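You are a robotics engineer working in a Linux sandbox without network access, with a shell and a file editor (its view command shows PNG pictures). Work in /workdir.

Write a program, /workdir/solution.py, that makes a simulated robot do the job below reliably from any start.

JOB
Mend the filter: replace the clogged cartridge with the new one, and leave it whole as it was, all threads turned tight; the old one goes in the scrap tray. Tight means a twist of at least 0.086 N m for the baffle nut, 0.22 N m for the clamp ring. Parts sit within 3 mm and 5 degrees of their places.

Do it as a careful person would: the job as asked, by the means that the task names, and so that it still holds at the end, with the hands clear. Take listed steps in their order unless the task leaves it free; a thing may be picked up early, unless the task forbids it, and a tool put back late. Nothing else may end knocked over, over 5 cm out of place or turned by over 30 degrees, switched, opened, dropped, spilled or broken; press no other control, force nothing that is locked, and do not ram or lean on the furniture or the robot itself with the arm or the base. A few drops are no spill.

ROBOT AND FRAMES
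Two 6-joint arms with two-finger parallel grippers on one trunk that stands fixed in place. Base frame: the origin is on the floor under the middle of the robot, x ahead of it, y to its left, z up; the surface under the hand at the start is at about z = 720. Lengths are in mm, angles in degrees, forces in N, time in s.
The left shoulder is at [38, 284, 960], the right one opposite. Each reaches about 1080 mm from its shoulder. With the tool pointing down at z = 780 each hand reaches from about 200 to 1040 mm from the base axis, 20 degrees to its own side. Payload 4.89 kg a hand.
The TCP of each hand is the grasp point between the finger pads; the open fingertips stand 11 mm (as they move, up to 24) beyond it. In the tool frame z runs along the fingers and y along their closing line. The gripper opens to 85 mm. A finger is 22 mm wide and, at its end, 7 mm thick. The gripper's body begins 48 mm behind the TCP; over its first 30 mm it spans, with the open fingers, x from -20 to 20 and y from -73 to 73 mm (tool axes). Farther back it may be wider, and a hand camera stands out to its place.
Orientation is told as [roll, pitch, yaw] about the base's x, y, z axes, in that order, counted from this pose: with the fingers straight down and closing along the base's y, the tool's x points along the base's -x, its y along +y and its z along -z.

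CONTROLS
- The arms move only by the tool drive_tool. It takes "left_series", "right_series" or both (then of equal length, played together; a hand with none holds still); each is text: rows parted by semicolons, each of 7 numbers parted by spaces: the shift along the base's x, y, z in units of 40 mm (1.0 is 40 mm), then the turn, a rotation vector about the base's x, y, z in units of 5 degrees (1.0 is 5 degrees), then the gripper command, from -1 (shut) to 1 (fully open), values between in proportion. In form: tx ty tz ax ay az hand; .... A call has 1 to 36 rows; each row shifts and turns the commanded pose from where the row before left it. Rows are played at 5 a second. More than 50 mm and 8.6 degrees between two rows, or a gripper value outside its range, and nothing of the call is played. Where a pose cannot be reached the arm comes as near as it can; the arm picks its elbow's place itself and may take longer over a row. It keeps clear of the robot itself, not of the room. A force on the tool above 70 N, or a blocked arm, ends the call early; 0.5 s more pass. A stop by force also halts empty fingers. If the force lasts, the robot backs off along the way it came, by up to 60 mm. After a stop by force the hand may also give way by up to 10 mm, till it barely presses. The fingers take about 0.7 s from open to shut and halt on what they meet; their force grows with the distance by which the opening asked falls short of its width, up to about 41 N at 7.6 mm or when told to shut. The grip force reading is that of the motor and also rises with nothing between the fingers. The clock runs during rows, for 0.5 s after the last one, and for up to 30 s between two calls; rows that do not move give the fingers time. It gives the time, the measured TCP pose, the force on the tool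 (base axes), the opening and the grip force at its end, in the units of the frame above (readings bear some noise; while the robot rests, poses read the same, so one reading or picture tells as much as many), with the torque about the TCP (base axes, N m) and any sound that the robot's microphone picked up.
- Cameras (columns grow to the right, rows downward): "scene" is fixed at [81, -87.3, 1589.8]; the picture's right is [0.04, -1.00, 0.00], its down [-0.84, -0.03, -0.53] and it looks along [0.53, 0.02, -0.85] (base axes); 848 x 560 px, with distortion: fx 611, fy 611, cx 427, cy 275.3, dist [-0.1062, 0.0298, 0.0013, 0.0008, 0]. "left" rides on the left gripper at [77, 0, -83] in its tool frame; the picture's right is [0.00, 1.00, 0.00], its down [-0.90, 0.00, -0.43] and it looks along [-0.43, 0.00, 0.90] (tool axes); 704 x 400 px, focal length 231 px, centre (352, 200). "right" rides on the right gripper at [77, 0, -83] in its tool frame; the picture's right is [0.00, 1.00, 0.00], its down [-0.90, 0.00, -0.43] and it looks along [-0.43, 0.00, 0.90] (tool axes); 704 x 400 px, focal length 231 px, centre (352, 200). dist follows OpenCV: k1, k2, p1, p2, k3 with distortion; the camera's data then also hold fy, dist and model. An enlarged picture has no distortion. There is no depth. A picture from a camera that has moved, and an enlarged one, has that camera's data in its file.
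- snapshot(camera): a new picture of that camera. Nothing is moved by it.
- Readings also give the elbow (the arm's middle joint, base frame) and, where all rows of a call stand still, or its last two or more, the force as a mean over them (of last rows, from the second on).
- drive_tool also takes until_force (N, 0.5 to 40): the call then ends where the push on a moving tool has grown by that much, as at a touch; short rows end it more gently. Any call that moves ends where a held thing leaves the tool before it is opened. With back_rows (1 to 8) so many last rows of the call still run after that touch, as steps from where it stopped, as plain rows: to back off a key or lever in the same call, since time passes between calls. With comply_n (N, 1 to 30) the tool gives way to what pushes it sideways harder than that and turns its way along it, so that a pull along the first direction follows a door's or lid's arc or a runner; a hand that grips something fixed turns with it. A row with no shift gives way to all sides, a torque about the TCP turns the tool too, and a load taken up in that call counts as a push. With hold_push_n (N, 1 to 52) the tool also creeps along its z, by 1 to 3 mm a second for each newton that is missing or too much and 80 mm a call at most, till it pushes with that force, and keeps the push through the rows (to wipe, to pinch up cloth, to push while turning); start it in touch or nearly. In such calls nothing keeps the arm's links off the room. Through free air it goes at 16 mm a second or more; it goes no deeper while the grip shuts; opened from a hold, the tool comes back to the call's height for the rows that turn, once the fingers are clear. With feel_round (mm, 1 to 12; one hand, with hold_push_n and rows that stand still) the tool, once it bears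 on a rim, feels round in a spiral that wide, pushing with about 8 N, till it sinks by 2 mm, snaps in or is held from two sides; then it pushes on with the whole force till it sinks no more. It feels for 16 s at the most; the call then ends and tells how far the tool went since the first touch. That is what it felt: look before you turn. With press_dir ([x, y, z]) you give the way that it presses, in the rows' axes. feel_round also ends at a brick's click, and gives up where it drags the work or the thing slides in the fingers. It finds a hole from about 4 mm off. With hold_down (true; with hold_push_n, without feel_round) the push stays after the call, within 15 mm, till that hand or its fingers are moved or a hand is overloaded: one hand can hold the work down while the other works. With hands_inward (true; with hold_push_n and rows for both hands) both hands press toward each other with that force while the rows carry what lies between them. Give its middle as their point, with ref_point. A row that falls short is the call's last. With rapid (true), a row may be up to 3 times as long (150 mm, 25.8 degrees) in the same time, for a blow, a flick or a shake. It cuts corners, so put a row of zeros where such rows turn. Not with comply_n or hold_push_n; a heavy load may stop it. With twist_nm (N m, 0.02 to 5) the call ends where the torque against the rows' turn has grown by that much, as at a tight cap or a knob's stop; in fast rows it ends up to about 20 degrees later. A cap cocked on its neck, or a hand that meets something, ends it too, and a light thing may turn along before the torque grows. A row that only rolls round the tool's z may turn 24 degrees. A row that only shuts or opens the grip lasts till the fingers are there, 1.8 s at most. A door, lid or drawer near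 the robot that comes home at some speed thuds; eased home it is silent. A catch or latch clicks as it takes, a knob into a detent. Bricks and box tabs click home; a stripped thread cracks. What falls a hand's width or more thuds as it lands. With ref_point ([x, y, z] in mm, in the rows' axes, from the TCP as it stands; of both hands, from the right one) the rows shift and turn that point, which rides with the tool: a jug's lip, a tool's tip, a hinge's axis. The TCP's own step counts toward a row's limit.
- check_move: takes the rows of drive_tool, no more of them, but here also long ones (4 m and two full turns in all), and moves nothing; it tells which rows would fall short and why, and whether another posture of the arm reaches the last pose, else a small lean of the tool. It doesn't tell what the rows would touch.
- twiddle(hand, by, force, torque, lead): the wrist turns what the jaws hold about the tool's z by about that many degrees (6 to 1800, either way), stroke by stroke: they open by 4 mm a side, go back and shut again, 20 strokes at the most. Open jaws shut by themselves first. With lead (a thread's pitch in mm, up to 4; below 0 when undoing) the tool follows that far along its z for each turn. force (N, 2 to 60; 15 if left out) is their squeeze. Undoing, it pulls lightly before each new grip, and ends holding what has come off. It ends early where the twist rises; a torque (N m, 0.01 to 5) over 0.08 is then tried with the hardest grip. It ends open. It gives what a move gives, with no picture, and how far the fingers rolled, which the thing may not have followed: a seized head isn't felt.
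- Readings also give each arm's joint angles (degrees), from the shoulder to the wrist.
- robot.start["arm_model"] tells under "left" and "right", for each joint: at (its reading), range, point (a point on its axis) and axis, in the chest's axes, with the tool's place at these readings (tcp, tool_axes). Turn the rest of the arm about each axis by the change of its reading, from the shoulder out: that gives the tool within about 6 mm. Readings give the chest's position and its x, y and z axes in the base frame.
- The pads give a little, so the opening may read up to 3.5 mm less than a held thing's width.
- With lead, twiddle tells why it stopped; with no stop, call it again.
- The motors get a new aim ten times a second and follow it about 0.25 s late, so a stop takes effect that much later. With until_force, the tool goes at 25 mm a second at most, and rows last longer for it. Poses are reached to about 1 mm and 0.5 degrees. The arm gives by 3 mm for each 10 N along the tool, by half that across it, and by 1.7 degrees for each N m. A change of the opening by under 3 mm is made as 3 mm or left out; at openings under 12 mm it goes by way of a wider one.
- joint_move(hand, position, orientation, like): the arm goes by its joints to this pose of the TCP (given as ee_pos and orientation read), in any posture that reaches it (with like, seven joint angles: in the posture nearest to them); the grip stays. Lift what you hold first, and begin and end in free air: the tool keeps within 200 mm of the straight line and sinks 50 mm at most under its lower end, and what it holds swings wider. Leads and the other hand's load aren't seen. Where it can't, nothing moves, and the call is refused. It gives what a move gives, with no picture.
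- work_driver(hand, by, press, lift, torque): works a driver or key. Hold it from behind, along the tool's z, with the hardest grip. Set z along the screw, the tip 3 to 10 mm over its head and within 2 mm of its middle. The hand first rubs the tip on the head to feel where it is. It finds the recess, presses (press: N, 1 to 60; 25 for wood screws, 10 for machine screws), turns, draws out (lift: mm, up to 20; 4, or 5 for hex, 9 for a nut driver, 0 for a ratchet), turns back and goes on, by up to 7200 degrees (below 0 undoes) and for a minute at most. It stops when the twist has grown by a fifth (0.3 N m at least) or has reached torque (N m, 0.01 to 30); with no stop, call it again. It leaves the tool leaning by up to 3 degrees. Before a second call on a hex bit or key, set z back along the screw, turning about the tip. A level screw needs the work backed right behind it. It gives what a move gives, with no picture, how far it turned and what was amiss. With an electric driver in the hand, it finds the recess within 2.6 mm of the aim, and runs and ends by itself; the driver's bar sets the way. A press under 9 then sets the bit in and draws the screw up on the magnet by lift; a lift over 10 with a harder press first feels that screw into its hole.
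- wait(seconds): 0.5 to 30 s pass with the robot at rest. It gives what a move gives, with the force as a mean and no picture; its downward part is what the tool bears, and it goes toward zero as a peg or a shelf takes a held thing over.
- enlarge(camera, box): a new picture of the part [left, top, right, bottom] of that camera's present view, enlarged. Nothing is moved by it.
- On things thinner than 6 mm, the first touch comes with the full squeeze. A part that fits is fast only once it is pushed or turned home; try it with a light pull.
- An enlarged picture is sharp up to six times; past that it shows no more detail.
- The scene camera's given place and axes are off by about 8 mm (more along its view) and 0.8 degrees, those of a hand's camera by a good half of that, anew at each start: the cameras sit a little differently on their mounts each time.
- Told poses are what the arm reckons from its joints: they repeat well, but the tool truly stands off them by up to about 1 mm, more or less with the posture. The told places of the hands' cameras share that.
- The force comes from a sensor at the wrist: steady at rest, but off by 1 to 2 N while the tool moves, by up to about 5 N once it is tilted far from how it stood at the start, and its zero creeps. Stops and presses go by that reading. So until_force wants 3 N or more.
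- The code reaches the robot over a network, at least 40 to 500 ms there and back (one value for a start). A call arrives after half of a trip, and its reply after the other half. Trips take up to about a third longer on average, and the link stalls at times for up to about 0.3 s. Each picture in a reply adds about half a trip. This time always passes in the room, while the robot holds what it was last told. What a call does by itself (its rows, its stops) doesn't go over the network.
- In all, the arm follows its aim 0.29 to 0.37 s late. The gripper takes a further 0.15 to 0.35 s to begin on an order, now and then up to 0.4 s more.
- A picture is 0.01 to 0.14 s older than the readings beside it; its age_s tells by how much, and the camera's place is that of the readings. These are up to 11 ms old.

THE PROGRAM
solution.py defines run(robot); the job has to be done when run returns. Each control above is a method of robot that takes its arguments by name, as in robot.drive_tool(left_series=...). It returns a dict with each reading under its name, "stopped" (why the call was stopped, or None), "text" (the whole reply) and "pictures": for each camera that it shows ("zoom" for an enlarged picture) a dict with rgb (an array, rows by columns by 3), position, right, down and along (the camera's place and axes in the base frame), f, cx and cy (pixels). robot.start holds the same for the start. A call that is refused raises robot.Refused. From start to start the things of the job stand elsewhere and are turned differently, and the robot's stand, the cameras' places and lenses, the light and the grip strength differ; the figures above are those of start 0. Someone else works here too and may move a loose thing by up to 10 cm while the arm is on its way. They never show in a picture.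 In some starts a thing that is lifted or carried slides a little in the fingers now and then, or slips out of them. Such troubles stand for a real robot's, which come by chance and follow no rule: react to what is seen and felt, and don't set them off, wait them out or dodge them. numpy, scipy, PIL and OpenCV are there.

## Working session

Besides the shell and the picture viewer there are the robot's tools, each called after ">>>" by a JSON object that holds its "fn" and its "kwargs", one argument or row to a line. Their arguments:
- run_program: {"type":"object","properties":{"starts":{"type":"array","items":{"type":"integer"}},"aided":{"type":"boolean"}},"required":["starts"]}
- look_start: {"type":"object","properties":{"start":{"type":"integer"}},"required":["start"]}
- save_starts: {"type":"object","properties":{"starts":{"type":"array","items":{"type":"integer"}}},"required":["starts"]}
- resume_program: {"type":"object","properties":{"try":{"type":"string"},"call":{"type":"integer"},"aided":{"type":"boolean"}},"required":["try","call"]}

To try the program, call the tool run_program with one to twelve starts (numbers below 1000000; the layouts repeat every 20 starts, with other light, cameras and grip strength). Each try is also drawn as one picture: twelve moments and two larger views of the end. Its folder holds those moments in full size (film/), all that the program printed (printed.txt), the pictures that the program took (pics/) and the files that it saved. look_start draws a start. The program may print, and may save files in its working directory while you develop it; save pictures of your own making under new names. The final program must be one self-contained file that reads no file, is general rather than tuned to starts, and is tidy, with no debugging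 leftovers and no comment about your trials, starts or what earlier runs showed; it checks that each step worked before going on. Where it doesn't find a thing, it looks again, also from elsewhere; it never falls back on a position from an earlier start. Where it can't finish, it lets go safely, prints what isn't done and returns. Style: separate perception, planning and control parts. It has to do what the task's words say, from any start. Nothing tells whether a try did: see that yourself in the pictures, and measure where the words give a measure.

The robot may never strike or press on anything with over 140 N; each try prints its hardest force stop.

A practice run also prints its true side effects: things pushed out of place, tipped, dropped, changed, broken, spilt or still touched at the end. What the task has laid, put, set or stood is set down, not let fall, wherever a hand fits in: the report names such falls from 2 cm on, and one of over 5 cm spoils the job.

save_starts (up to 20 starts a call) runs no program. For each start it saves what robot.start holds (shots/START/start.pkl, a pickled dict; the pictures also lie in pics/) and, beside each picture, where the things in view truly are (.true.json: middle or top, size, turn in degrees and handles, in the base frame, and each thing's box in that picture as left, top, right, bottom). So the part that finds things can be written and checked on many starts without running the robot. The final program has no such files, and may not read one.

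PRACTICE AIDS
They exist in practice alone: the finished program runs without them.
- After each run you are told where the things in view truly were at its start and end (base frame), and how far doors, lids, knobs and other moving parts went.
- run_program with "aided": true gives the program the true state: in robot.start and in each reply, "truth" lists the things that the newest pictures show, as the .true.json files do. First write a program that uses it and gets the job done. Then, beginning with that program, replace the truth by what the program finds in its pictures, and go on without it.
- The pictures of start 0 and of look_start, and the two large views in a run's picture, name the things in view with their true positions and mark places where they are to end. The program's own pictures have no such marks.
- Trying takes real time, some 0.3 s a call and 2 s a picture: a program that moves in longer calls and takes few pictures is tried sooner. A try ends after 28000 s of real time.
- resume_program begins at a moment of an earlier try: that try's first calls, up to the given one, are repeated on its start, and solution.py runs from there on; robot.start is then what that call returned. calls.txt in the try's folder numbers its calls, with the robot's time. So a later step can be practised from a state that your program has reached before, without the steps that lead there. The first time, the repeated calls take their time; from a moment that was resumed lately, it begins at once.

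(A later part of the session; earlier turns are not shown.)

```bash
cd /workdir && cat src/f_scout.py src/g_job.py
```

```text
# =============================================================================
# Control: looking for things
# =============================================================================

OVERVIEW_HEIGHT = 370.0


def guard_leads(eyes):
    """Spots on the table over which the guard seems to stand: first as the start
    pictures show it, then as the hands see it from other places."""
    spots = disc_points(np.array([600.0, 0.0, TABLE_HEIGHT]), 600, 4.0)

    def leads(views):
        found = [place for view in views for place in find(
            [view], GUARD, Place(spots + GUARD.seat * UP, UP), STANDING, least=0.35, tries=4)]
        kept = []
        for place in best_first(found):
            if all(level_distance(place.foot, other) > 40 for other in kept):
                kept.append(place.at(-GUARD.seat))
        return kept

    pictures = eyes["left"].arm.robot.start["pictures"].values()
    yield from leads([View(picture, Camera.told(picture), white_of(picture)) for picture in pictures])
    for x, y in product((480, 650), (0, -280, 280)):
        spot = np.array([x, y, TABLE_HEIGHT])
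        eye = call_in(eyes, handiest_side([spot]))
        hover_high(eye.arm, spot)
        yield from leads([eye.look_round()])


def call_in(eyes, side):
    """Park the other arm and return this side's camera."""
    for other, eye in eyes.items():
        if other != side:
            eye.arm.park()
    return eyes[side]


def hover_high(arm, spot, height=OVERVIEW_HEIGHT):
    pose = arm.first_reachable(viewpoints(spot, spot[2] + height, arm.side))
    arm.move(at_height(arm.aim, max(arm.aim[2], spot[2] + 300)), pose)


def calibrate(eye, spot):
    """Look at the guard from round about, which tells both how the camera sits on the
    hand and where the filter is. Return the point on the table under its axis."""
    arm, easy = eye.arm, azimuth(spot - SHOULDERS[eye.arm.side])
    hover_high(arm, spot, 300)
    cameras, poses, tops = [], [], []
    guard = Place(spot + GUARD.seat * UP, UP)
    for distance, yaw, pitch, roll, aside in (
            (180, 0, 0, 0, 0), (60, easy - 110, 0, 0, 0), (50, easy, 0, 0, 0),
            (55, easy + 110, 0, 0, 0), (80, 0, 0, 0, 65), (55, 0, 0, -28, 0),
            (55, 0, 0, 28, 0), (80, 0, 0, 0, -65), (60, 0, -28, 0, 0)):
        top = guard.at(GUARD.height) + [0, aside, 0]
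        pose = backed_off(tool_pose(top, yaw, pitch, roll), distance)
        if not arm.reaches(pose):
            continue
        arm.move(pose, turn_speed=60)
        arm.rest(0.2)
        view = eye.look_at_part(GUARD, guard, slack=20)
        found = find([view], GUARD, Place(disc_points(guard.foot, 30, 1.5), UP), UPRIGHT, least=0.6)
        if found:
            guard = Place(found[0].foot, UP)
            cameras.append(view.camera)
            poses.append(arm.pose)
            tops.append(found[0].at(GUARD.height))
    if len(tops) < 6:
        raise Mishap("the filter was seen from too few sides")
    error, top, misfit = solve_mount(cameras, poses, tops)
    if misfit > 0.8:
        raise Mishap("the views of the filter do not agree")
    eye.error = error
    return top - (GUARD.seat + GUARD.height) * UP


def find_filter(eyes):
    """Find the filter, choose the arm for the job and return that arm's scout."""
    for lead in guard_leads(eyes):
        try:
            eye = call_in(eyes, handiest_side([lead]))
            hover_high(eye.arm, lead - [40, 0, 0])
            view = eye.look_round()
            feet = disc_points(lead + GUARD.seat * UP, 70, 2.5)
            guards = find([view], GUARD, Place(feet, UP), STANDING, least=0.6)
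            if not guards:
                continue
            spot = guards[0].at(-GUARD.seat)
            tray = find_tray(view, spot, Bench.RADIUS)
            spares = find([view], NEW, Place(disc_points(spot, Bench.RADIUS, 2.5), UP), STANDING)
            needed = [spot] + [place.foot for place in spares[:1]] + ([tray.middle] if tray else [])
            eye = call_in(eyes, handiest_side(needed))
            return Scout(eye, Bench(calibrate(eye, spot)))
        except Mishap as mishap:
            print(f"Looking for the filter again: {mishap}")
    raise Failure("the filter was not found")


class Scout:
    """Moves a calibrated hand camera about and keeps the bench up to date."""

    def __init__(self, eye, bench):
        self.eye, self.arm, self.bench = eye, eye.arm, bench

    def _hover(self, point, height, yaw=0.0):
        poses = viewpoints(point, self.bench.axis[2] + height, self.arm.side, yaw)
        self.arm.travel(self.bench, self.arm.first_reachable(poses))

    def _overviews(self):
        """Wide views of the table, first round the filter and then farther out."""
        for shift in ((-130, 0), (60, 0), (-60, -170), (-60, 170), (-260, 0), (120, -150), (120, 150)):
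            self._hover(self.bench.axis + [*shift, 0], OVERVIEW_HEIGHT)
            yield self.eye.look_round()

    def survey(self):
        """Map the bare table, and find the tray and the new cartridge."""
        bench, bare = self.bench, False
        spots = bench.grid[level_distance(bench.grid, bench.axis) > 40]
        for count, view in enumerate(self._overviews(), start=1):
            bare = bare | bare_table(view, bench.grid)
            bench.tray = find_tray(view, bench.axis, bench.RADIUS) or bench.tray
            for place in find([view], NEW, Place(spots, UP), STANDING, least=0.6)[:1]:
                bench.places[NEW] = place
            if count >= 2 and bench.tray and NEW in bench.places:
                bench.set_ground(bare)
                return
        raise Failure(f"the {NEW.name if bench.tray else 'scrap tray'} was not found")

    def locate_tray(self):
        bench = self.bench
        self._hover(bench.tray.middle + [50, 0, 0], 220)
        for view in chain([self.eye.look_round()], self._overviews()):
            tray = find_tray(view, bench.tray.middle, bench.RADIUS)
            if tray:
                bench.tray = tray
                return
        raise Failure("the scrap tray was not found")

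    def glance(self, part, least=0.6):
        """From where the hand is: the part upright near its last place, or None."""
        bench, last = self.bench, self.bench.places[part]
        view = self.eye.look_at_part(part, last, slack=20)
        if bench.on_filter(last):
            feet, spread = bench.seat(part).foot + np.arange(-2, 14)[:, None] * UP, ON_AXIS
        else:
            feet, spread = bench.ground_under(disc_points(last.foot, 50, 1.5)), STANDING
        return next(iter(find([view], part, Place(feet, UP), spread, least=least)), None)

    def locate(self, part):
        """Find the part where it was left or else wherever it has got to."""
        last, place = self.bench.places[part], None
        if last.tilt < 5:
            self._hover(last.foot, last.at(part.height)[2] - self.bench.axis[2] + 65)
            place = self.glance(part)
        place = place or self._inspect(part, last) or self._search(part, last)
        self.bench.places[part] = facing_hand(part, place, tool_pose(place.foot))
        return self.bench.places[part]

    def _find_loose(self, views, part, centre, radius, least):
        return best_first(place for guesses in self.bench.resting_places(part, centre, radius)
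                          for place in find(views, part, guesses, FREE, least=least)
                          if self.bench.may_rest(part, place))

    def _inspect(self, part, lead):
        """The part in any attitude near the lead, as seen from two sides, or None."""
        middle, views = lead.at(part.height / 2), []
        for yaw in (-50, 50):
            self._hover(middle, middle[2] - self.bench.axis[2] + 135, yaw)
            views.append(self.eye.look_at_part(part, lead, slack=45))
        return next(iter(self._find_loose(views, part, middle, 45, least=0.58)), None)

    def _search(self, part, last):
        """Look round the last place, then all over the table, and follow up the leads."""
        self._hover(last.foot, 260)
        for view in chain([self.eye.look_round()], self._overviews()):
            tried = []
            for lead in self._find_loose([view], part, self.bench.axis, Bench.RADIUS, least=0.5):
                middle = lead.at(part.height / 2)
                if len(tried) < 2 and all(level_distance(middle, other) > 35 for other in tried):
                    tried.append(middle)
                    place = self._inspect(part, lead)
                    if place:
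                        return place
        raise Failure(f"the {part.name} was not found")

    def check_grasp(self):
        """See how the held part sits in the fingers now."""
        arm, part = self.arm, self.arm.grasp.part
        expected, axes = arm.grasp.place(arm.pose), tool_axes(arm.pose)
        middles = expected.at(part.height / 2) + disc_points(np.zeros(3), 15, 1.2) @ axes.T[[0, 2, 1]]
        swings = Rotation.from_rotvec(np.outer(range(-18, 19, 3), axes[:, 1]), degrees=True)
        directions = swings.apply(expected.axis)
        guesses = Place(middles[:, None] - directions * part.height / 2, directions)
        found = find([self.eye.look_at_part(part, expected)], part, guesses, IN_FINGERS, axes, least=0.42)
        if not found or arm.opening < part.width - 4:
            raise Mishap(f"the {part.name} is not in the fingers as it should be")
        arm.grasp = Grasp.of(part, found[0], arm.pose)

    def rise_of(self, part, rises):
        """How far over its seat a part of the filter is seen, among the rises, or None."""
        seat = self.bench.seat(part)
        view = self.eye.look_at(seat.at(np.mean(rises) + part.profile[1][1]), part.radius + 16)
        feet = disc_points(seat.foot, 1.5, 1.0)[:, None] + np.outer(rises, UP)
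        found = find([view], part, Place(feet, UP), ON_AXIS, least=0.42)
        return found[0].foot[2] - seat.foot[2] if found else None


# =============================================================================
# Control: the job
# =============================================================================

class Fitter:
    """Carries the parts and turns the threads, checking each step."""

    ATTEMPTS = 10

    def __init__(self, scout):
        self.scout, self.arm, self.bench = scout, scout.arm, scout.bench

    def _persist(self, attempt, complaint):
        """Repeat an attempt till it reports that its work is done."""
        for _ in range(self.ATTEMPTS):
            try:
                if attempt():
                    return
            except Mishap as mishap:
                print(f"Trying again: {mishap}")
                self.let_go()
        raise Failure(complaint)

    def let_go(self):
        """Leave the hand empty and in free air; what it still carries is set down."""
        arm, bench = self.arm, self.bench
        with suppress(Mishap):
            arm.rest()
        if arm.grasp and arm.opening > 3:
            with suppress(Mishap):
                poses = bench.release_poses(arm.grasp, Goal.ASIDE, arm.side)
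                arm.travel(bench, shifted(arm.first_reachable(poses), 60 * UP))
            with suppress(Mishap):
                arm.feel(at_height(arm.aim, bench.axis[2]))
            bench.places[arm.grasp.part] = arm.grasp.place(arm.pose)
        arm.grasp = None
        with suppress(Mishap):
            if arm.asked_opening < arm.opening - 2:
                arm.set_fingers(arm.opening + 14)
            arm.move(backed_off(arm.aim, 55), speed=60)
            arm.set_fingers(FULL_OPENING)

    # ---- carrying ----

    def bring(self, part, goal):
        """Get the part to its goal from wherever it is, and see that it is there."""
        def attempt():
            if goal is Goal.TRAY:
                self.scout.locate_tray()
            place = self.scout.locate(part)
            if self.bench.fulfils(part, goal):
                return True
            self._pick(part, place)
            straight = abs(self.arm.grasp.lean) < 15
            self._put(goal if straight or goal is Goal.TRAY else Goal.ASIDE)
            return False

        self._persist(attempt, f"the {part.name} is not {goal.value}")

    def _grip(self, part):
        self.arm.set_fingers(0)
        if not part.width - 4 < self.arm.opening < 2 * part.radius + 3:
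            raise Mishap(f"the fingers did not close on the {part.name}")

    def _expect_unmoved(self, part, place):
        if place.tilt < 2 and abs(self.arm.pose[4]) < 5:
            seen = self.scout.glance(part, least=0.42)
            if seen is None or level_distance(seen.at(part.height), place.at(part.height)) > 3:
                raise Mishap(f"the {part.name} is no longer where it was")

    def _pick(self, part, place):
        arm, on_filter = self.arm, self.bench.on_filter(place)
        if part is NUT and on_filter and abs(place.foot[2] - self.bench.seat(NUT).foot[2]) < 8:
            self._unscrew(NUT_THREAD, max(place.foot[2] - self.bench.seat(NUT).foot[2], 0))
            arm.grasp = Grasp(NUT, NUT.hold * UP, -UP)
            return
        standoff = max(part.height - part.hold, 0) + 38
        pose, arm.asked_opening = arm.first_reachable(
            self.bench.grasp_poses(part, place),
            lambda option: [backed_off(option[0], standoff + 20), option[0]])
        arm.travel(self.bench, backed_off(pose, standoff))
        self._expect_unmoved(part, place)
        if arm.feel(pose) and np.linalg.norm((arm.pose - pose)[:3]) > 3:
            raise Mishap(f"the fingers met something on the way to the {part.name}")
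        if not on_filter:
            self._expect_unmoved(part, place)
        self._grip(part)
        grasp = Grasp.of(part, facing_hand(part, place, arm.pose), arm.pose)
        if part is GUARD and on_filter:
            self._ease_guard_off()
        elif arm.feel(shifted(arm.aim, 10 * UP), force=12):
            raise Mishap(f"the {part.name} does not come up")
        arm.grasp = grasp

    def _ease_guard_off(self):
        """The bowl tends to cling inside the guard. Work the guard from side to side while
        the bowl is still held by its seat, till the drain nipple stays behind."""
        arm, gripped = self.arm, self.arm.aim
        low = shifted(gripped, 3 * UP)
        for round_number in range(8):
            arm.move(low, speed=25, bound=True)
            for yaw in 35 * round_number + np.array([0, 90, 180, 270]):
                arm.move(shifted(low, 3 * heading(yaw)), bound=True)
            arm.move(low, bound=True)
            if arm.feel(shifted(gripped, 12 * UP), force=12):
                arm.feel(gripped)
                self.let_go()
                self.undo_ring()
                raise Mishap("the clamp ring had caught in its thread")
            if self.scout.rise_of(NIPPLE, range(7, 15)) is None:
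                return
        arm.feel(gripped)
        raise Mishap("the bowl sticks in its guard")

    def _put(self, goal):
        arm, bench, part = self.arm, self.bench, self.arm.grasp.part
        threaded = part is NUT and goal is Goal.SEAT
        best_yaw = bench.stroke_middles(NUT_THREAD, arm.side)[0] + 90 if threaded else 0.0
        headroom = bench.headroom(part, goal) * UP

        def plan():
            return arm.first_reachable(bench.release_poses(arm.grasp, goal, arm.side, best_yaw),
                                       lambda pose: [shifted(pose, headroom + 15 * UP), pose])

        arm.travel(bench, shifted(plan(), headroom))
        self.scout.check_grasp()
        pose = plan()
        arm.travel(bench, shifted(pose, headroom))
        arm.settle(shifted(pose, headroom))
        if threaded:
            pose = shifted(pose, NUT_THREAD.travel * UP)
        self._lower(pose)
        bench.places[part] = arm.grasp.place(arm.pose)
        arm.grasp = None
        if threaded:
            self._run_down(NUT_THREAD, NUT_THREAD.travel, holding=True)
            bench.places[part] = bench.seat(part)
        else:
            arm.move(shifted(arm.aim, 0.4 * UP), bound=True)
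            arm.set_fingers(arm.opening + 14)
        arm.move(backed_off(arm.aim, max(part.height - part.hold, 0) + 38), speed=70)
        arm.asked_opening = FULL_OPENING

    def _lower(self, pose):
        """Lower the held part till it bears, and make sure that it has come all the way."""
        arm = self.arm
        wanted = arm.grasp.place(pose).foot[2]
        for force in (5, 10):
            met = arm.pose[2] > pose[2] + 5 and arm.feel(shifted(pose, 4 * UP), force=force)
            met = met or arm.feel(shifted(pose, -7 * UP), speed=8, force=force, bound=True)
            if arm.grasp.place(arm.pose).foot[2] > wanted + 2.2:
                self.scout.check_grasp()
            if met and arm.grasp.place(arm.pose).foot[2] <= wanted + 2.2:
                return
        raise Mishap(f"the {arm.grasp.part.name} did not come to rest where it should")

    # ---- threads ----

    def _stroke_ends(self, thread):
        """The clockwise and the anticlockwise end of the hand's sweep."""
        def path(middle):
            return [self.bench.thread_pose(thread, middle + side * (thread.sweep / 2 + 4))
                    for side in (1, -1)]

        middle = self.arm.first_reachable(self.bench.stroke_middles(thread, self.arm.side), path)
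        return middle - thread.sweep / 2, middle + thread.sweep / 2

    def _come_in(self, thread, yaw, rise):
        pose = self.bench.thread_pose(thread, yaw, rise)
        self.arm.asked_opening = thread.part.width + 14
        self.arm.travel(self.bench, backed_off(pose, thread.standoff))
        if self.arm.feel(pose, force=8):
            raise Mishap(f"the fingers met something on the way to the {thread.part.name}")

    def _draw_back(self, thread):
        self.arm.move(backed_off(self.arm.aim, thread.standoff), speed=70)

    def _swing_to(self, thread, yaw, rise):
        """Take the open fingers round the part to a new hold."""
        pose = self.bench.thread_pose(thread, yaw, rise)
        self.arm.move(*self.bench.helix(pose, self.arm.aim[5], 0)[-2::-1], pose, turn_speed=90)
        self.arm.settle(pose)

    def _unscrew(self, thread, rise):
        """Undo the thread till a light pull lifts the part; it ends in the fingers."""
        arm, (start, end) = self.arm, self._stroke_ends(thread)
        gain = thread.lead * thread.sweep / 360
        self._come_in(thread, start, rise)
        for _ in range(int(1.6 * thread.travel / gain)):
            self._grip(thread.part)
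            turn = self.bench.helix(arm.aim, end, thread.lead)
            turned_height = arm.pose[2] + gain
            arm.move(*turn, shifted(turn[-1], 3.5 * UP), turn_speed=1.4 * thread.speed, bound=True)
            if arm.pose[2] > turned_height + 2 and not arm.feel(shifted(arm.aim, 5 * UP), force=8):
                return
            rise = min(rise + gain, thread.travel)
            arm.set_fingers(thread.part.width + 14)
            self._swing_to(thread, start, rise)
        raise Mishap(f"the {thread.part.name} does not come off")

    def _run_down(self, thread, rise, holding=False):
        """Turn the part clockwise till the twist rises; the fingers end open round it."""
        arm, (end, start) = self.arm, self._stroke_ends(thread)
        if not holding:
            self._come_in(thread, start, rise)
        for _ in range(int(1.6 * thread.travel / (thread.lead * thread.sweep / 360))):
            if not holding:
                self._grip(thread.part)
                arm.feel(self.bench.thread_pose(thread, start, -1), speed=8, force=3.5, bound=True)
            rise = max(rise - thread.lead * (arm.aim[5] - end) / 360, 0)
            down = arm.move(*self.bench.helix(arm.aim, end, thread.lead),
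                            turn_speed=thread.speed, bound=True, twist_nm=thread.felt)
            arm.set_fingers(thread.part.width + 14)
            if down:
                return
            holding = False
            self._swing_to(thread, start, rise)
        raise Mishap(f"the thread of the {thread.part.name} does not take")

    def _twist(self):
        """The torque on the hand about the filter's axis, N m."""
        lever = (self.arm.pose[:3] - self.bench.axis) / 1000
        return (self.arm.torque + np.cross(lever, self.arm.force))[2]

    def _tighten(self, thread):
        """Turn a part that is down in small steps; return whether it took the twist."""
        arm = self.arm
        self._come_in(thread, np.mean(self._stroke_ends(thread)) + 25, 0)
        twists = [self._twist()]
        self._grip(thread.part)
        while len(twists) < 22 and np.mean(twists[-2:]) - twists[0] < thread.wanted:
            arm.move(*self.bench.helix(arm.aim, arm.aim[5] - 3, thread.lead), bound=True)
            twists.append(self._twist())
        arm.set_fingers(thread.part.width + 14)
        twist = np.mean(twists[-2:]) - self._twist()
        self._draw_back(thread)
        print(f"The {thread.part.name} took a twist of {twist:.2f} N m.")
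        return twist >= 1.4 * thread.tight

    def _ring_rise(self):
        pose = self.bench.thread_pose(RING_THREAD, np.mean(self._stroke_ends(RING_THREAD)))
        self.arm.travel(self.bench, backed_off(pose, RING_THREAD.standoff))
        rise = self.scout.rise_of(RING, range(-1, 13))
        if rise is None:
            raise Mishap("the clamp ring is not seen on the filter")
        return rise

    def undo_ring(self):
        """Undo the clamp ring and leave it lying loose round the guard. Its last turn is
        anticlockwise, so that the thread does not take it again."""
        arm = self.arm

        def attempt():
            self._unscrew(RING_THREAD, np.clip(self._ring_rise(), 0, RING_THREAD.travel))
            arm.move(*self.bench.helix(arm.aim, arm.aim[5] - 30, 0), bound=True)
            arm.feel(shifted(arm.aim, -11 * UP), speed=10, force=4, bound=True)
            arm.move(*self.bench.helix(arm.aim, arm.aim[5] + 30, lead=18), bound=True)
            arm.set_fingers(RING.width + 16)
            self._draw_back(RING_THREAD)
            return self._ring_rise() > RING_THREAD.travel / 2

        self._persist(attempt, "the clamp ring is not undone")

    def fasten_ring(self):
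        def attempt():
            if self._ring_rise() > 1.5:
                self._run_down(RING_THREAD, RING_THREAD.travel)
                self._draw_back(RING_THREAD)
                if self._ring_rise() > 1.5:
                    self.undo_ring()
                    return False
            return self._tighten(RING_THREAD)

        self._persist(attempt, "the clamp ring is not tight")

    def fasten_nut(self):
        def attempt():
            self.bring(NUT, Goal.SEAT)
            if self._tighten(NUT_THREAD):
                return True
            self._run_down(NUT_THREAD, 1.0)
            self._draw_back(NUT_THREAD)
            return False

        self._persist(attempt, "the baffle nut is not tight")

    def stand_clear(self):
        with suppress(Mishap):
            poses = viewpoints(self.bench.axis - [80, 0, 0], self.bench.axis[2] + 300, self.arm.side)
            self.arm.travel(self.bench, self.arm.first_reachable(poses))


STEPS = (
    ("find the tray and the new cartridge", lambda fitter: fitter.scout.survey()),
    ("undo the clamp ring", Fitter.undo_ring),
    ("take off the guard with the ring", lambda fitter: fitter.bring(GUARD, Goal.ASIDE)),
    ("take off the bowl", lambda fitter: fitter.bring(BOWL, Goal.ASIDE)),
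    ("take off the baffle nut", lambda fitter: fitter.bring(NUT, Goal.ASIDE)),
    ("put the clogged cartridge in the tray", lambda fitter: fitter.bring(OLD, Goal.TRAY)),
    ("fit the new cartridge", lambda fitter: fitter.bring(NEW, Goal.SEAT)),
    ("fit and tighten the baffle nut", Fitter.fasten_nut),
    ("fit the bowl", lambda fitter: fitter.bring(BOWL, Goal.SEAT)),
    ("fit the guard with the ring", lambda fitter: fitter.bring(GUARD, Goal.SEAT)),
    ("tighten the clamp ring", Fitter.fasten_ring),
)


def run(robot):
    fitter, left_to_do = None, list(STEPS)
    try:
        fitter = Fitter(find_filter({side: Eye(Arm(robot, side)) for side in SHOULDERS}))
        for _, step in STEPS:
            step(fitter)
            left_to_do.pop(0)
        print("The filter is mended.")
    except Failure as failure:
        print(f"Stopped: {failure}. Not done: {'; '.join(name for name, _ in left_to_do)}.")
        if fitter:
            fitter.let_go()
    if fitter:
        fitter.stand_clear()
```

```bash
cd /workdir && cat dev/hooks.py dev/logwrap.py dev/x_drop.py dev/sum.sh dev/tr.py dev/lib.py dev/sub.py; ls runs | tail -30
```

```text
# ---- dev hooks ----
import sys as _sys
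_find=find
def find(views,part,*a,**k):
    r=_find(views,part,*a,**k)
    print('   find',_sys._getframe(1).f_code.co_name,part.name,[(p.at(part.height/2).round(1).tolist(),round(float(p.tilt),1),round(float(p.score),2),round(float(colour_score(views[0],part,p)),2)) for p in r[:1]],[round(float(p.score),2) for p in r[1:]])
    return r
def _wrap(o,n,show=True):
    f=o[n] if isinstance(o,dict) else getattr(o,n)
    def g(*a,**k):
        d=[getattr(x,'name',None) or getattr(getattr(x,'part',None),'name','') for x in a]
        if not show: print('>',n,*d)
        r=f(*a,**k)
        if show: print('  ',n,*d,'->',a[0].arm.grasp.foot if n=='check_grasp' else r,a[0].arm.grasp.lean if n=='check_grasp' else '')
        return r
    o.__setitem__(n,g) if isinstance(o,dict) else setattr(o,n,g)
for _n in ('solve_mount','find_tray','handiest_side'): _wrap(globals(),_n)
for _n in ('rise_of','check_grasp'): _wrap(Scout,_n)
_wrap(Fitter,'_twist')
for _n in ('bring','_pick','_put','_unscrew','_run_down','_tighten','let_go'): _wrap(Fitter,_n,False)
for _n in ('_inspect','_search'): _wrap(Scout,_n,False)

# ---- dev logging wrapper ----
import builtins as _b, json as _json, time as _time
np.set_printoptions(suppress=True, precision=2, linewidth=200)
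_log = open('log.txt', 'w'); _calls = open('trace.txt', 'w'); _tr = open('truth.jsonl', 'w')
class _Proxy:
    def __init__(s, robot):
        s._r = robot; s.start = robot.start; s.Refused = robot.Refused; s.n = 0; s.t = 0; s.truth = {}; s.npic = 0; s.tag = ''
        s._take(robot.start)
    def _take(s, r):
        for t in r.get('truth', []):
            if 'centre' in t: s.truth[t['name']] = t
    def __getattr__(s, name):
        def call(**kw):
            r = getattr(s._r, name)(**kw); s.n += 1; s.t = r.get('time_s', s.t); s._take(r)
            side = 'left' if 'left_series' in kw or kw.get('hand') == 'left' else 'right'
            opts = {k: (v.count(';') + 1 if k.endswith('series') else v) for k, v in kw.items()}
            extra = [l for l in r['text'].split('\n') if not l.startswith(('left_', 'right_', 'chest', 'time_s', 'left joints', 'right joints'))]
            rd = [r.get(f'{side}_{k}') for k in ('ee_pos', 'orientation', 'force', 'wrist_torque', 'opening', 'grasp_force')] if 'time_s' in r else ''
            mine = {t['name']: t for t in r.get('truth', []) if 'centre' in t and any(k in t['name'] for k in ('cartr', 'bowl', 'nut', 'clamp ring'))}
            tr = ' | '.join(f"{n.split()[0]} {t['centre']} y{t['yaw']} t{t['tilt']}" for n, t in mine.items()).replace('.0', '')
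            _b.print(s.n, s.t, name, opts, rd, extra, tr, file=_calls, flush=True)
            if r.get('pictures'):
                s.npic += 1; _b.print(_json.dumps(dict(pic=s.npic, call=s.n, tag=s.tag, truth=mine)), file=_tr, flush=True)
            return r
        return call
_P = None
def print(*a):
    _b.print(f'[{_P.n} p{_P.npic} {_P.t:.0f}s]', *a, file=_log, flush=True)
_run = run
def run(robot):
    global _P
    _P = _Proxy(robot); t = _time.process_time()
    try: _run(_P)
    finally: print('cpu', round(_time.process_time() - t))

# ---- dev: inject drops ----
_put0=Fitter._put; _state={}
Fitter.ATTEMPTS=16
def _putx(self,goal):
    arm=self.arm;part=arm.grasp.part
    rng=_state.setdefault('rng',np.random.default_rng(int(abs(self.bench.axis.sum())*1000)))
    k=_state.get((part,goal),0)
    if part is NEW and goal is Goal.SEAT and k<3:
        _state[part,goal]=k+1
        if k==0:
            p=shifted(arm.aim,12*UP);p[4]=-40;p[5]=rng.uniform(-60,60);arm.move(p)
        else:
            p=at_height(arm.aim,858);p[:2]+=(self.bench.axis-p[:3])[:2]*(rng.uniform(0,.7) if k==1 else rng.uniform(.75,1));arm.travel(self.bench,p)
        print('DROP again',k,p);arm.set_fingers(40);arm.set_fingers(0);raise Mishap('dev drop')
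    return _put0(self,goal)
Fitter._put=_putx
STEPS=STEPS[:7]
cd /workdir; for d in runs/$1_start*; do echo "== $d $(grep handiest $d/log.txt | tail -1 | awk '{print $NF}') $(tail -1 $d/log.txt)"; grep -E "Trying|Stopped|took a|_search|again|Error" $d/log.txt | cut -c1-170 | sed 's/The \(.*\) took a twist of/\1/' | head -${2:-12}; done
#!/usr/bin/env python3
# usage: tr.py RUN first last [names]
import sys,re
run,a,b=sys.argv[1],int(sys.argv[2]),int(sys.argv[3]); names=sys.argv[4].split(',') if len(sys.argv)>4 else []
for l in open(f'/workdir/runs/{run}/trace.txt'):
    n=int(l.split()[0])
    if a<=n<=b:
        if ' check_move ' in l and 'every row' in l: continue
        m=re.search(r'(\[\]|"\]|\'\]) ((new|filter|bowl|baffle|clamp|clogged) \[.*)$',l)
        head,tr=(l[:m.start(2)],m.group(2)) if m else (l.rstrip(),'')
        head=re.sub(r"'(left|right)_series': ",'',head).replace('drive_tool ','').replace(', ',',').replace("'",'')
        head=re.sub(r'\((left|right) hand\): ','',head); head=re.sub(r'; the commanded pose now.*?got','',head).replace('the force on the tool changed by as much as was asked','FORCE')
        if 'enlarge' in head: head=' '.join(head.split()[:3])
        print(head[:330],' | '.join(t.strip().replace(', ',',') for t in tr.split('|') if t.split() and t.split()[0] in names))
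import sys;sys.path.insert(0,'/workdir/dev')
import glob,time,pickle
for _f in sorted(glob.glob('/workdir/src/*.py')): exec(compile(open(_f).read(),_f,'exec'))
from data import *;from mont import *
np.set_printoptions(suppress=True, precision=2, linewidth=200)
def mk(p,err=np.zeros(9),white=None): return View(p,Camera.told(p).corrected(err),white_of(p) if white is None else white)
def draw(view,items,scale=1):
    im=cv2.resize(np.clip(view.rgb[:,:,::-1],0,255).astype(np.uint8),None,fx=scale,fy=scale,interpolation=cv2.INTER_CUBIC if scale>1 else cv2.INTER_AREA)
    for part,place in items:
        p,n,s=outline(view.camera,part,place)
        for q in p[s]: cv2.circle(im,tuple(np.rint(np.clip(((q+.5)*scale-.5)*8,-1e6,1e6)).astype(int).tolist()),7,(0,255,0),-1,cv2.LINE_AA,3)
    return im
import re as _re
def calib(run):
    t=open(glob.glob(f'/workdir/runs/{run}')[0]+'/log.txt').read()
    m=_re.findall(r'solve_mount.*?array\((\[.*?\])\), array\((\[.*?\])\)',t)[-1]
    return np.array(eval(m[0])),np.array(eval(m[1]))-118*UP
def runview(run,n):
    d=glob.glob(f'/workdir/runs/{run}')[0];err,axis=calib(run)
    side=_re.findall(r'handiest_side\s+-> (\w+)',open(d+'/log.txt').read())[-1]
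    return mk(pic(load(run)[n-1]),err,white_of(pic(f'{d}/pics/000_{side}.png'))),axis
def sub(f,*pairs):
    s=open('/workdir/src/'+f).read()
    for a,b in pairs:
        assert s.count(a)==1,(s.count(a),a)
        s=s.replace(a,b)
    open('/workdir/src/'+f,'w').write(s)
019_start39
020_start26
021_start20
022_start20
022_start22
022_start29
023_start20
023_start21
023_start23
023_start25
023_start27
023_start28
023_start29
023_start30
023_start32
023_start34
023_start35
023_start37
024_start23
024_start40
024_start42
024_start43
024_start44
024_start46
024_start51
024_start53
024_start54
024_start56
024_start58
024_start59
```

```bash
cd /workdir && sh dev/sum.sh 024 30
```

```text
== runs/024_start23 right [416 p62 663s] cpu 52
[259 p35 447s] DROP again 0 [ 689.64 -158.85  772.72    0.08  -40.      9.22]
[261 p35 450s] Trying again: dev drop
[326 p45 539s] DROP again 1 [666.23 -84.46 858.     0.05   0.08  -0.08]
[328 p45 542s] Trying again: dev drop
[340 p48 556s] > _search  new cartridge 
[357 p53 584s] DROP again 2 [597.13 -41.44 858.    -0.08  -0.08  -0.  ]
[359 p53 586s] Trying again: dev drop
== runs/024_start40 right [443 p70 848s] cpu 102
[149 p21 261s] Trying again: stopped in row 10 (right hand): the held thing left the tool; the commanded pose is now the measured one
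[161 p24 278s] > _search  bowl 
[275 p40 573s] DROP again 0 [435.38 -22.65 772.9    0.   -40.   -37.5 ]
[277 p40 576s] Trying again: dev drop
[296 p43 609s] Trying again: stopped in row 5 (right hand): the held thing left the tool; the commanded pose is now the measured one
[305 p45 623s] > _search  new cartridge 
[362 p55 724s] DROP again 1 [429.34 -87.21 858.     0.08  -0.05  -0.15]
[364 p55 727s] Trying again: dev drop
[378 p58 749s] DROP again 2 [570.31 -87.81 858.    -0.08   0.08   0.1 ]
[380 p58 752s] Trying again: dev drop
[392 p61 769s] > _search  new cartridge 
== runs/024_start42 right [441 p66 858s] cpu 54
[266 p35 558s] DROP again 0 [818.11 -85.29 772.45   0.08 -40.   -59.11]
[268 p35 561s] Trying again: dev drop
[306 p42 630s] DROP again 1 [794.54 -93.52 858.     0.     0.08   0.07]
[308 p42 634s] Trying again: dev drop
[324 p45 662s] Trying again: the fingers did not close on the new cartridge
[330 p45 671s] Trying again: a pose is out of reach
[340 p47 685s] > _search  new cartridge 
[376 p54 751s] DROP again 2 [736.12 -14.68 858.    -0.15   0.    -0.15]
[378 p54 755s] Trying again: dev drop
[390 p57 773s] > _search  new cartridge 
== runs/024_start43 right [447 p62 735s] cpu 51
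[271 p35 478s] DROP again 0 [ 690.31 -158.7   773.22   -0.08  -40.     41.59]
[273 p35 480s] Trying again: dev drop
[300 p39 523s] Trying again: a pose is out of reach
[313 p42 542s] DROP again 1 [638.92 -66.96 858.     0.02  -0.03   0.15]
[315 p42 545s] Trying again: dev drop
[344 p47 593s] Trying again: the new cartridge is not in the fingers as it should be
[366 p50 623s] DROP again 2 [590.24 -19.97 858.     0.15  -0.08   0.07]
[368 p50 626s] Trying again: dev drop
== runs/024_start44 left [366 p51 620s] cpu 42
[285 p35 502s] DROP again 0 [624.31 -95.83 773.2    0.17 -40.    31.66]
[287 p35 505s] Trying again: dev drop
[307 p39 535s] Trying again: the new cartridge is not in the fingers as it should be
[325 p42 563s] DROP again 1 [639.34 -74.56 858.    -0.05   0.07  -0.08]
[327 p42 566s] Trying again: dev drop
[341 p45 586s] DROP again 2 [586.5  -20.76 858.    -0.15  -0.05  -0.15]
[343 p45 589s] Trying again: dev drop
[355 p48 604s] > _search  new cartridge 
== runs/024_start46 left [465 p67 725s] cpu 57
[149 p19 232s] Trying again: the clamp ring had caught in its thread
[307 p40 507s] DROP again 0 [ 681.69 -101.17  772.51   -0.15  -40.    -37.87]
[309 p40 510s] Trying again: dev drop
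[356 p47 573s] DROP again 1 [691.06  -8.42 858.     0.    -0.08   0.15]
[358 p47 576s] Trying again: dev drop
[372 p50 595s] DROP again 2 [639.5   -1.83 858.     0.08   0.08   0.02]
[374 p50 598s] Trying again: dev drop
[386 p53 612s] > _search  new cartridge 
[430 p62 680s] Trying again: the new cartridge is not in the fingers as it should be
== runs/024_start51 right [685 p109 1206s] cpu 87
[144 p18 263s] Trying again: the clamp ring had caught in its thread
[184 p22 331s] Trying again: the clamp ring had caught in its thread
[232 p27 407s] Trying again: the clamp ring had caught in its thread
[272 p31 473s] Trying again: the clamp ring had caught in its thread
[320 p36 549s] Trying again: the clamp ring had caught in its thread
[483 p57 868s] DROP again 0 [603.57  24.93 772.29   0.08 -40.    46.31]
[485 p57 872s] Trying again: dev drop
[520 p61 932s] Trying again: a pose is out of reach
[533 p64 953s] DROP again 1 [588.56 -10.69 858.    -0.15  -0.1    0.07]
[535 p64 956s] Trying again: dev drop
[547 p67 972s] > _search  new cartridge 
[564 p72 1005s] DROP again 2 [583.72 -85.66 858.    -0.08   0.08 -59.77]
[566 p72 1008s] Trying again: dev drop
[578 p75 1026s] > _search  new cartridge 
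[680 p109 1196s] Stopped: the new cartridge was not found. Not done: fit the new cartridge.
== runs/024_start53 right [461 p71 848s] cpu 58
[268 p35 520s] DROP again 0 [551.83  -8.18 772.8    0.   -40.    -3.38]
[270 p35 523s] Trying again: dev drop
[330 p45 621s] DROP again 1 [554.24 -19.6  858.     0.03   0.08  -0.  ]
[332 p45 624s] Trying again: dev drop
[344 p48 641s] > _search  new cartridge 
[361 p53 672s] DROP again 2 [580.71 -82.52 858.     0.    -0.08 -29.92]
[363 p53 675s] Trying again: dev drop
[375 p56 692s] > _search  new cartridge 
[387 p59 714s] Trying again: the fingers met something on the way to the new cartridge
[399 p61 738s] Trying again: the fingers met something on the way to the new cartridge
[411 p63 762s] Trying again: the fingers met something on the way to the new cartridge
== runs/024_start54 left [501 p71 809s] cpu 61
[263 p35 481s] DROP again 0 [ 628.77 -119.84  771.76    0.    -40.    -14.38]
[265 p35 484s] Trying again: dev drop
[344 p44 589s] Trying again: a pose is out of reach
[369 p47 620s] DROP again 1 [662.2  -68.12 858.     0.12   0.15  -0.08]
[371 p47 624s] Trying again: dev drop
[383 p50 639s] > _search  new cartridge 
[400 p55 668s] DROP again 2 [713.26 -13.08 858.    -0.08  -0.22  -0.05]
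[402 p55 671s] Trying again: dev drop
[414 p58 686s] > _search  new cartridge 
== runs/024_start56 left [432 p66 746s] cpu 56
[264 p35 480s] DROP again 0 [ 667.24 -122.66  772.81   -0.15  -40.     34.36]
[266 p35 483s] Trying again: dev drop
[304 p42 548s] DROP again 1 [548.94  85.86 858.    -0.2    0.08   0.15]
[306 p42 551s] Trying again: dev drop
[318 p45 566s] > _search  new cartridge 
[331 p48 588s] Trying again: the fingers did not close on the new cartridge
[340 p50 603s] > _search  new cartridge 
[375 p57 661s] DROP again 2 [604.4   22.33 858.     0.     0.08   0.  ]
[377 p57 664s] Trying again: dev drop
== runs/024_start58 right [425 p64 798s] cpu 50
[270 p35 541s] DROP again 0 [719.06 -98.56 772.14  -0.08 -40.   -27.09]
[272 p35 544s] Trying again: dev drop
[311 p42 610s] DROP again 1 [676.1  -46.12 858.     0.08   0.     0.1 ]
[313 p42 613s] Trying again: dev drop
[325 p45 630s] > _search  new cartridge 
[362 p52 697s] DROP again 2 [627.2   -2.22 858.     0.08  -0.1   -0.  ]
[364 p52 700s] Trying again: dev drop
[376 p55 717s] > _search  new cartridge 
== runs/024_start59 left [426 p62 806s] cpu 49
[268 p35 543s] DROP again 0 [688.26 -69.25 772.71   0.07 -40.    -5.04]
[270 p35 546s] Trying again: dev drop
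[316 p43 619s] DROP again 1 [545.34 152.21 858.     0.     0.03  -0.18]
[318 p43 623s] Trying again: dev drop
[356 p50 691s] DROP again 2 [618.23  59.64 858.    -0.08  -0.22  -0.08]
[358 p50 694s] Trying again: dev drop
[398 p57 764s] Trying again: stopped in row 5 (left hand): the held thing left the tool; the commanded pose is now the measured one
```

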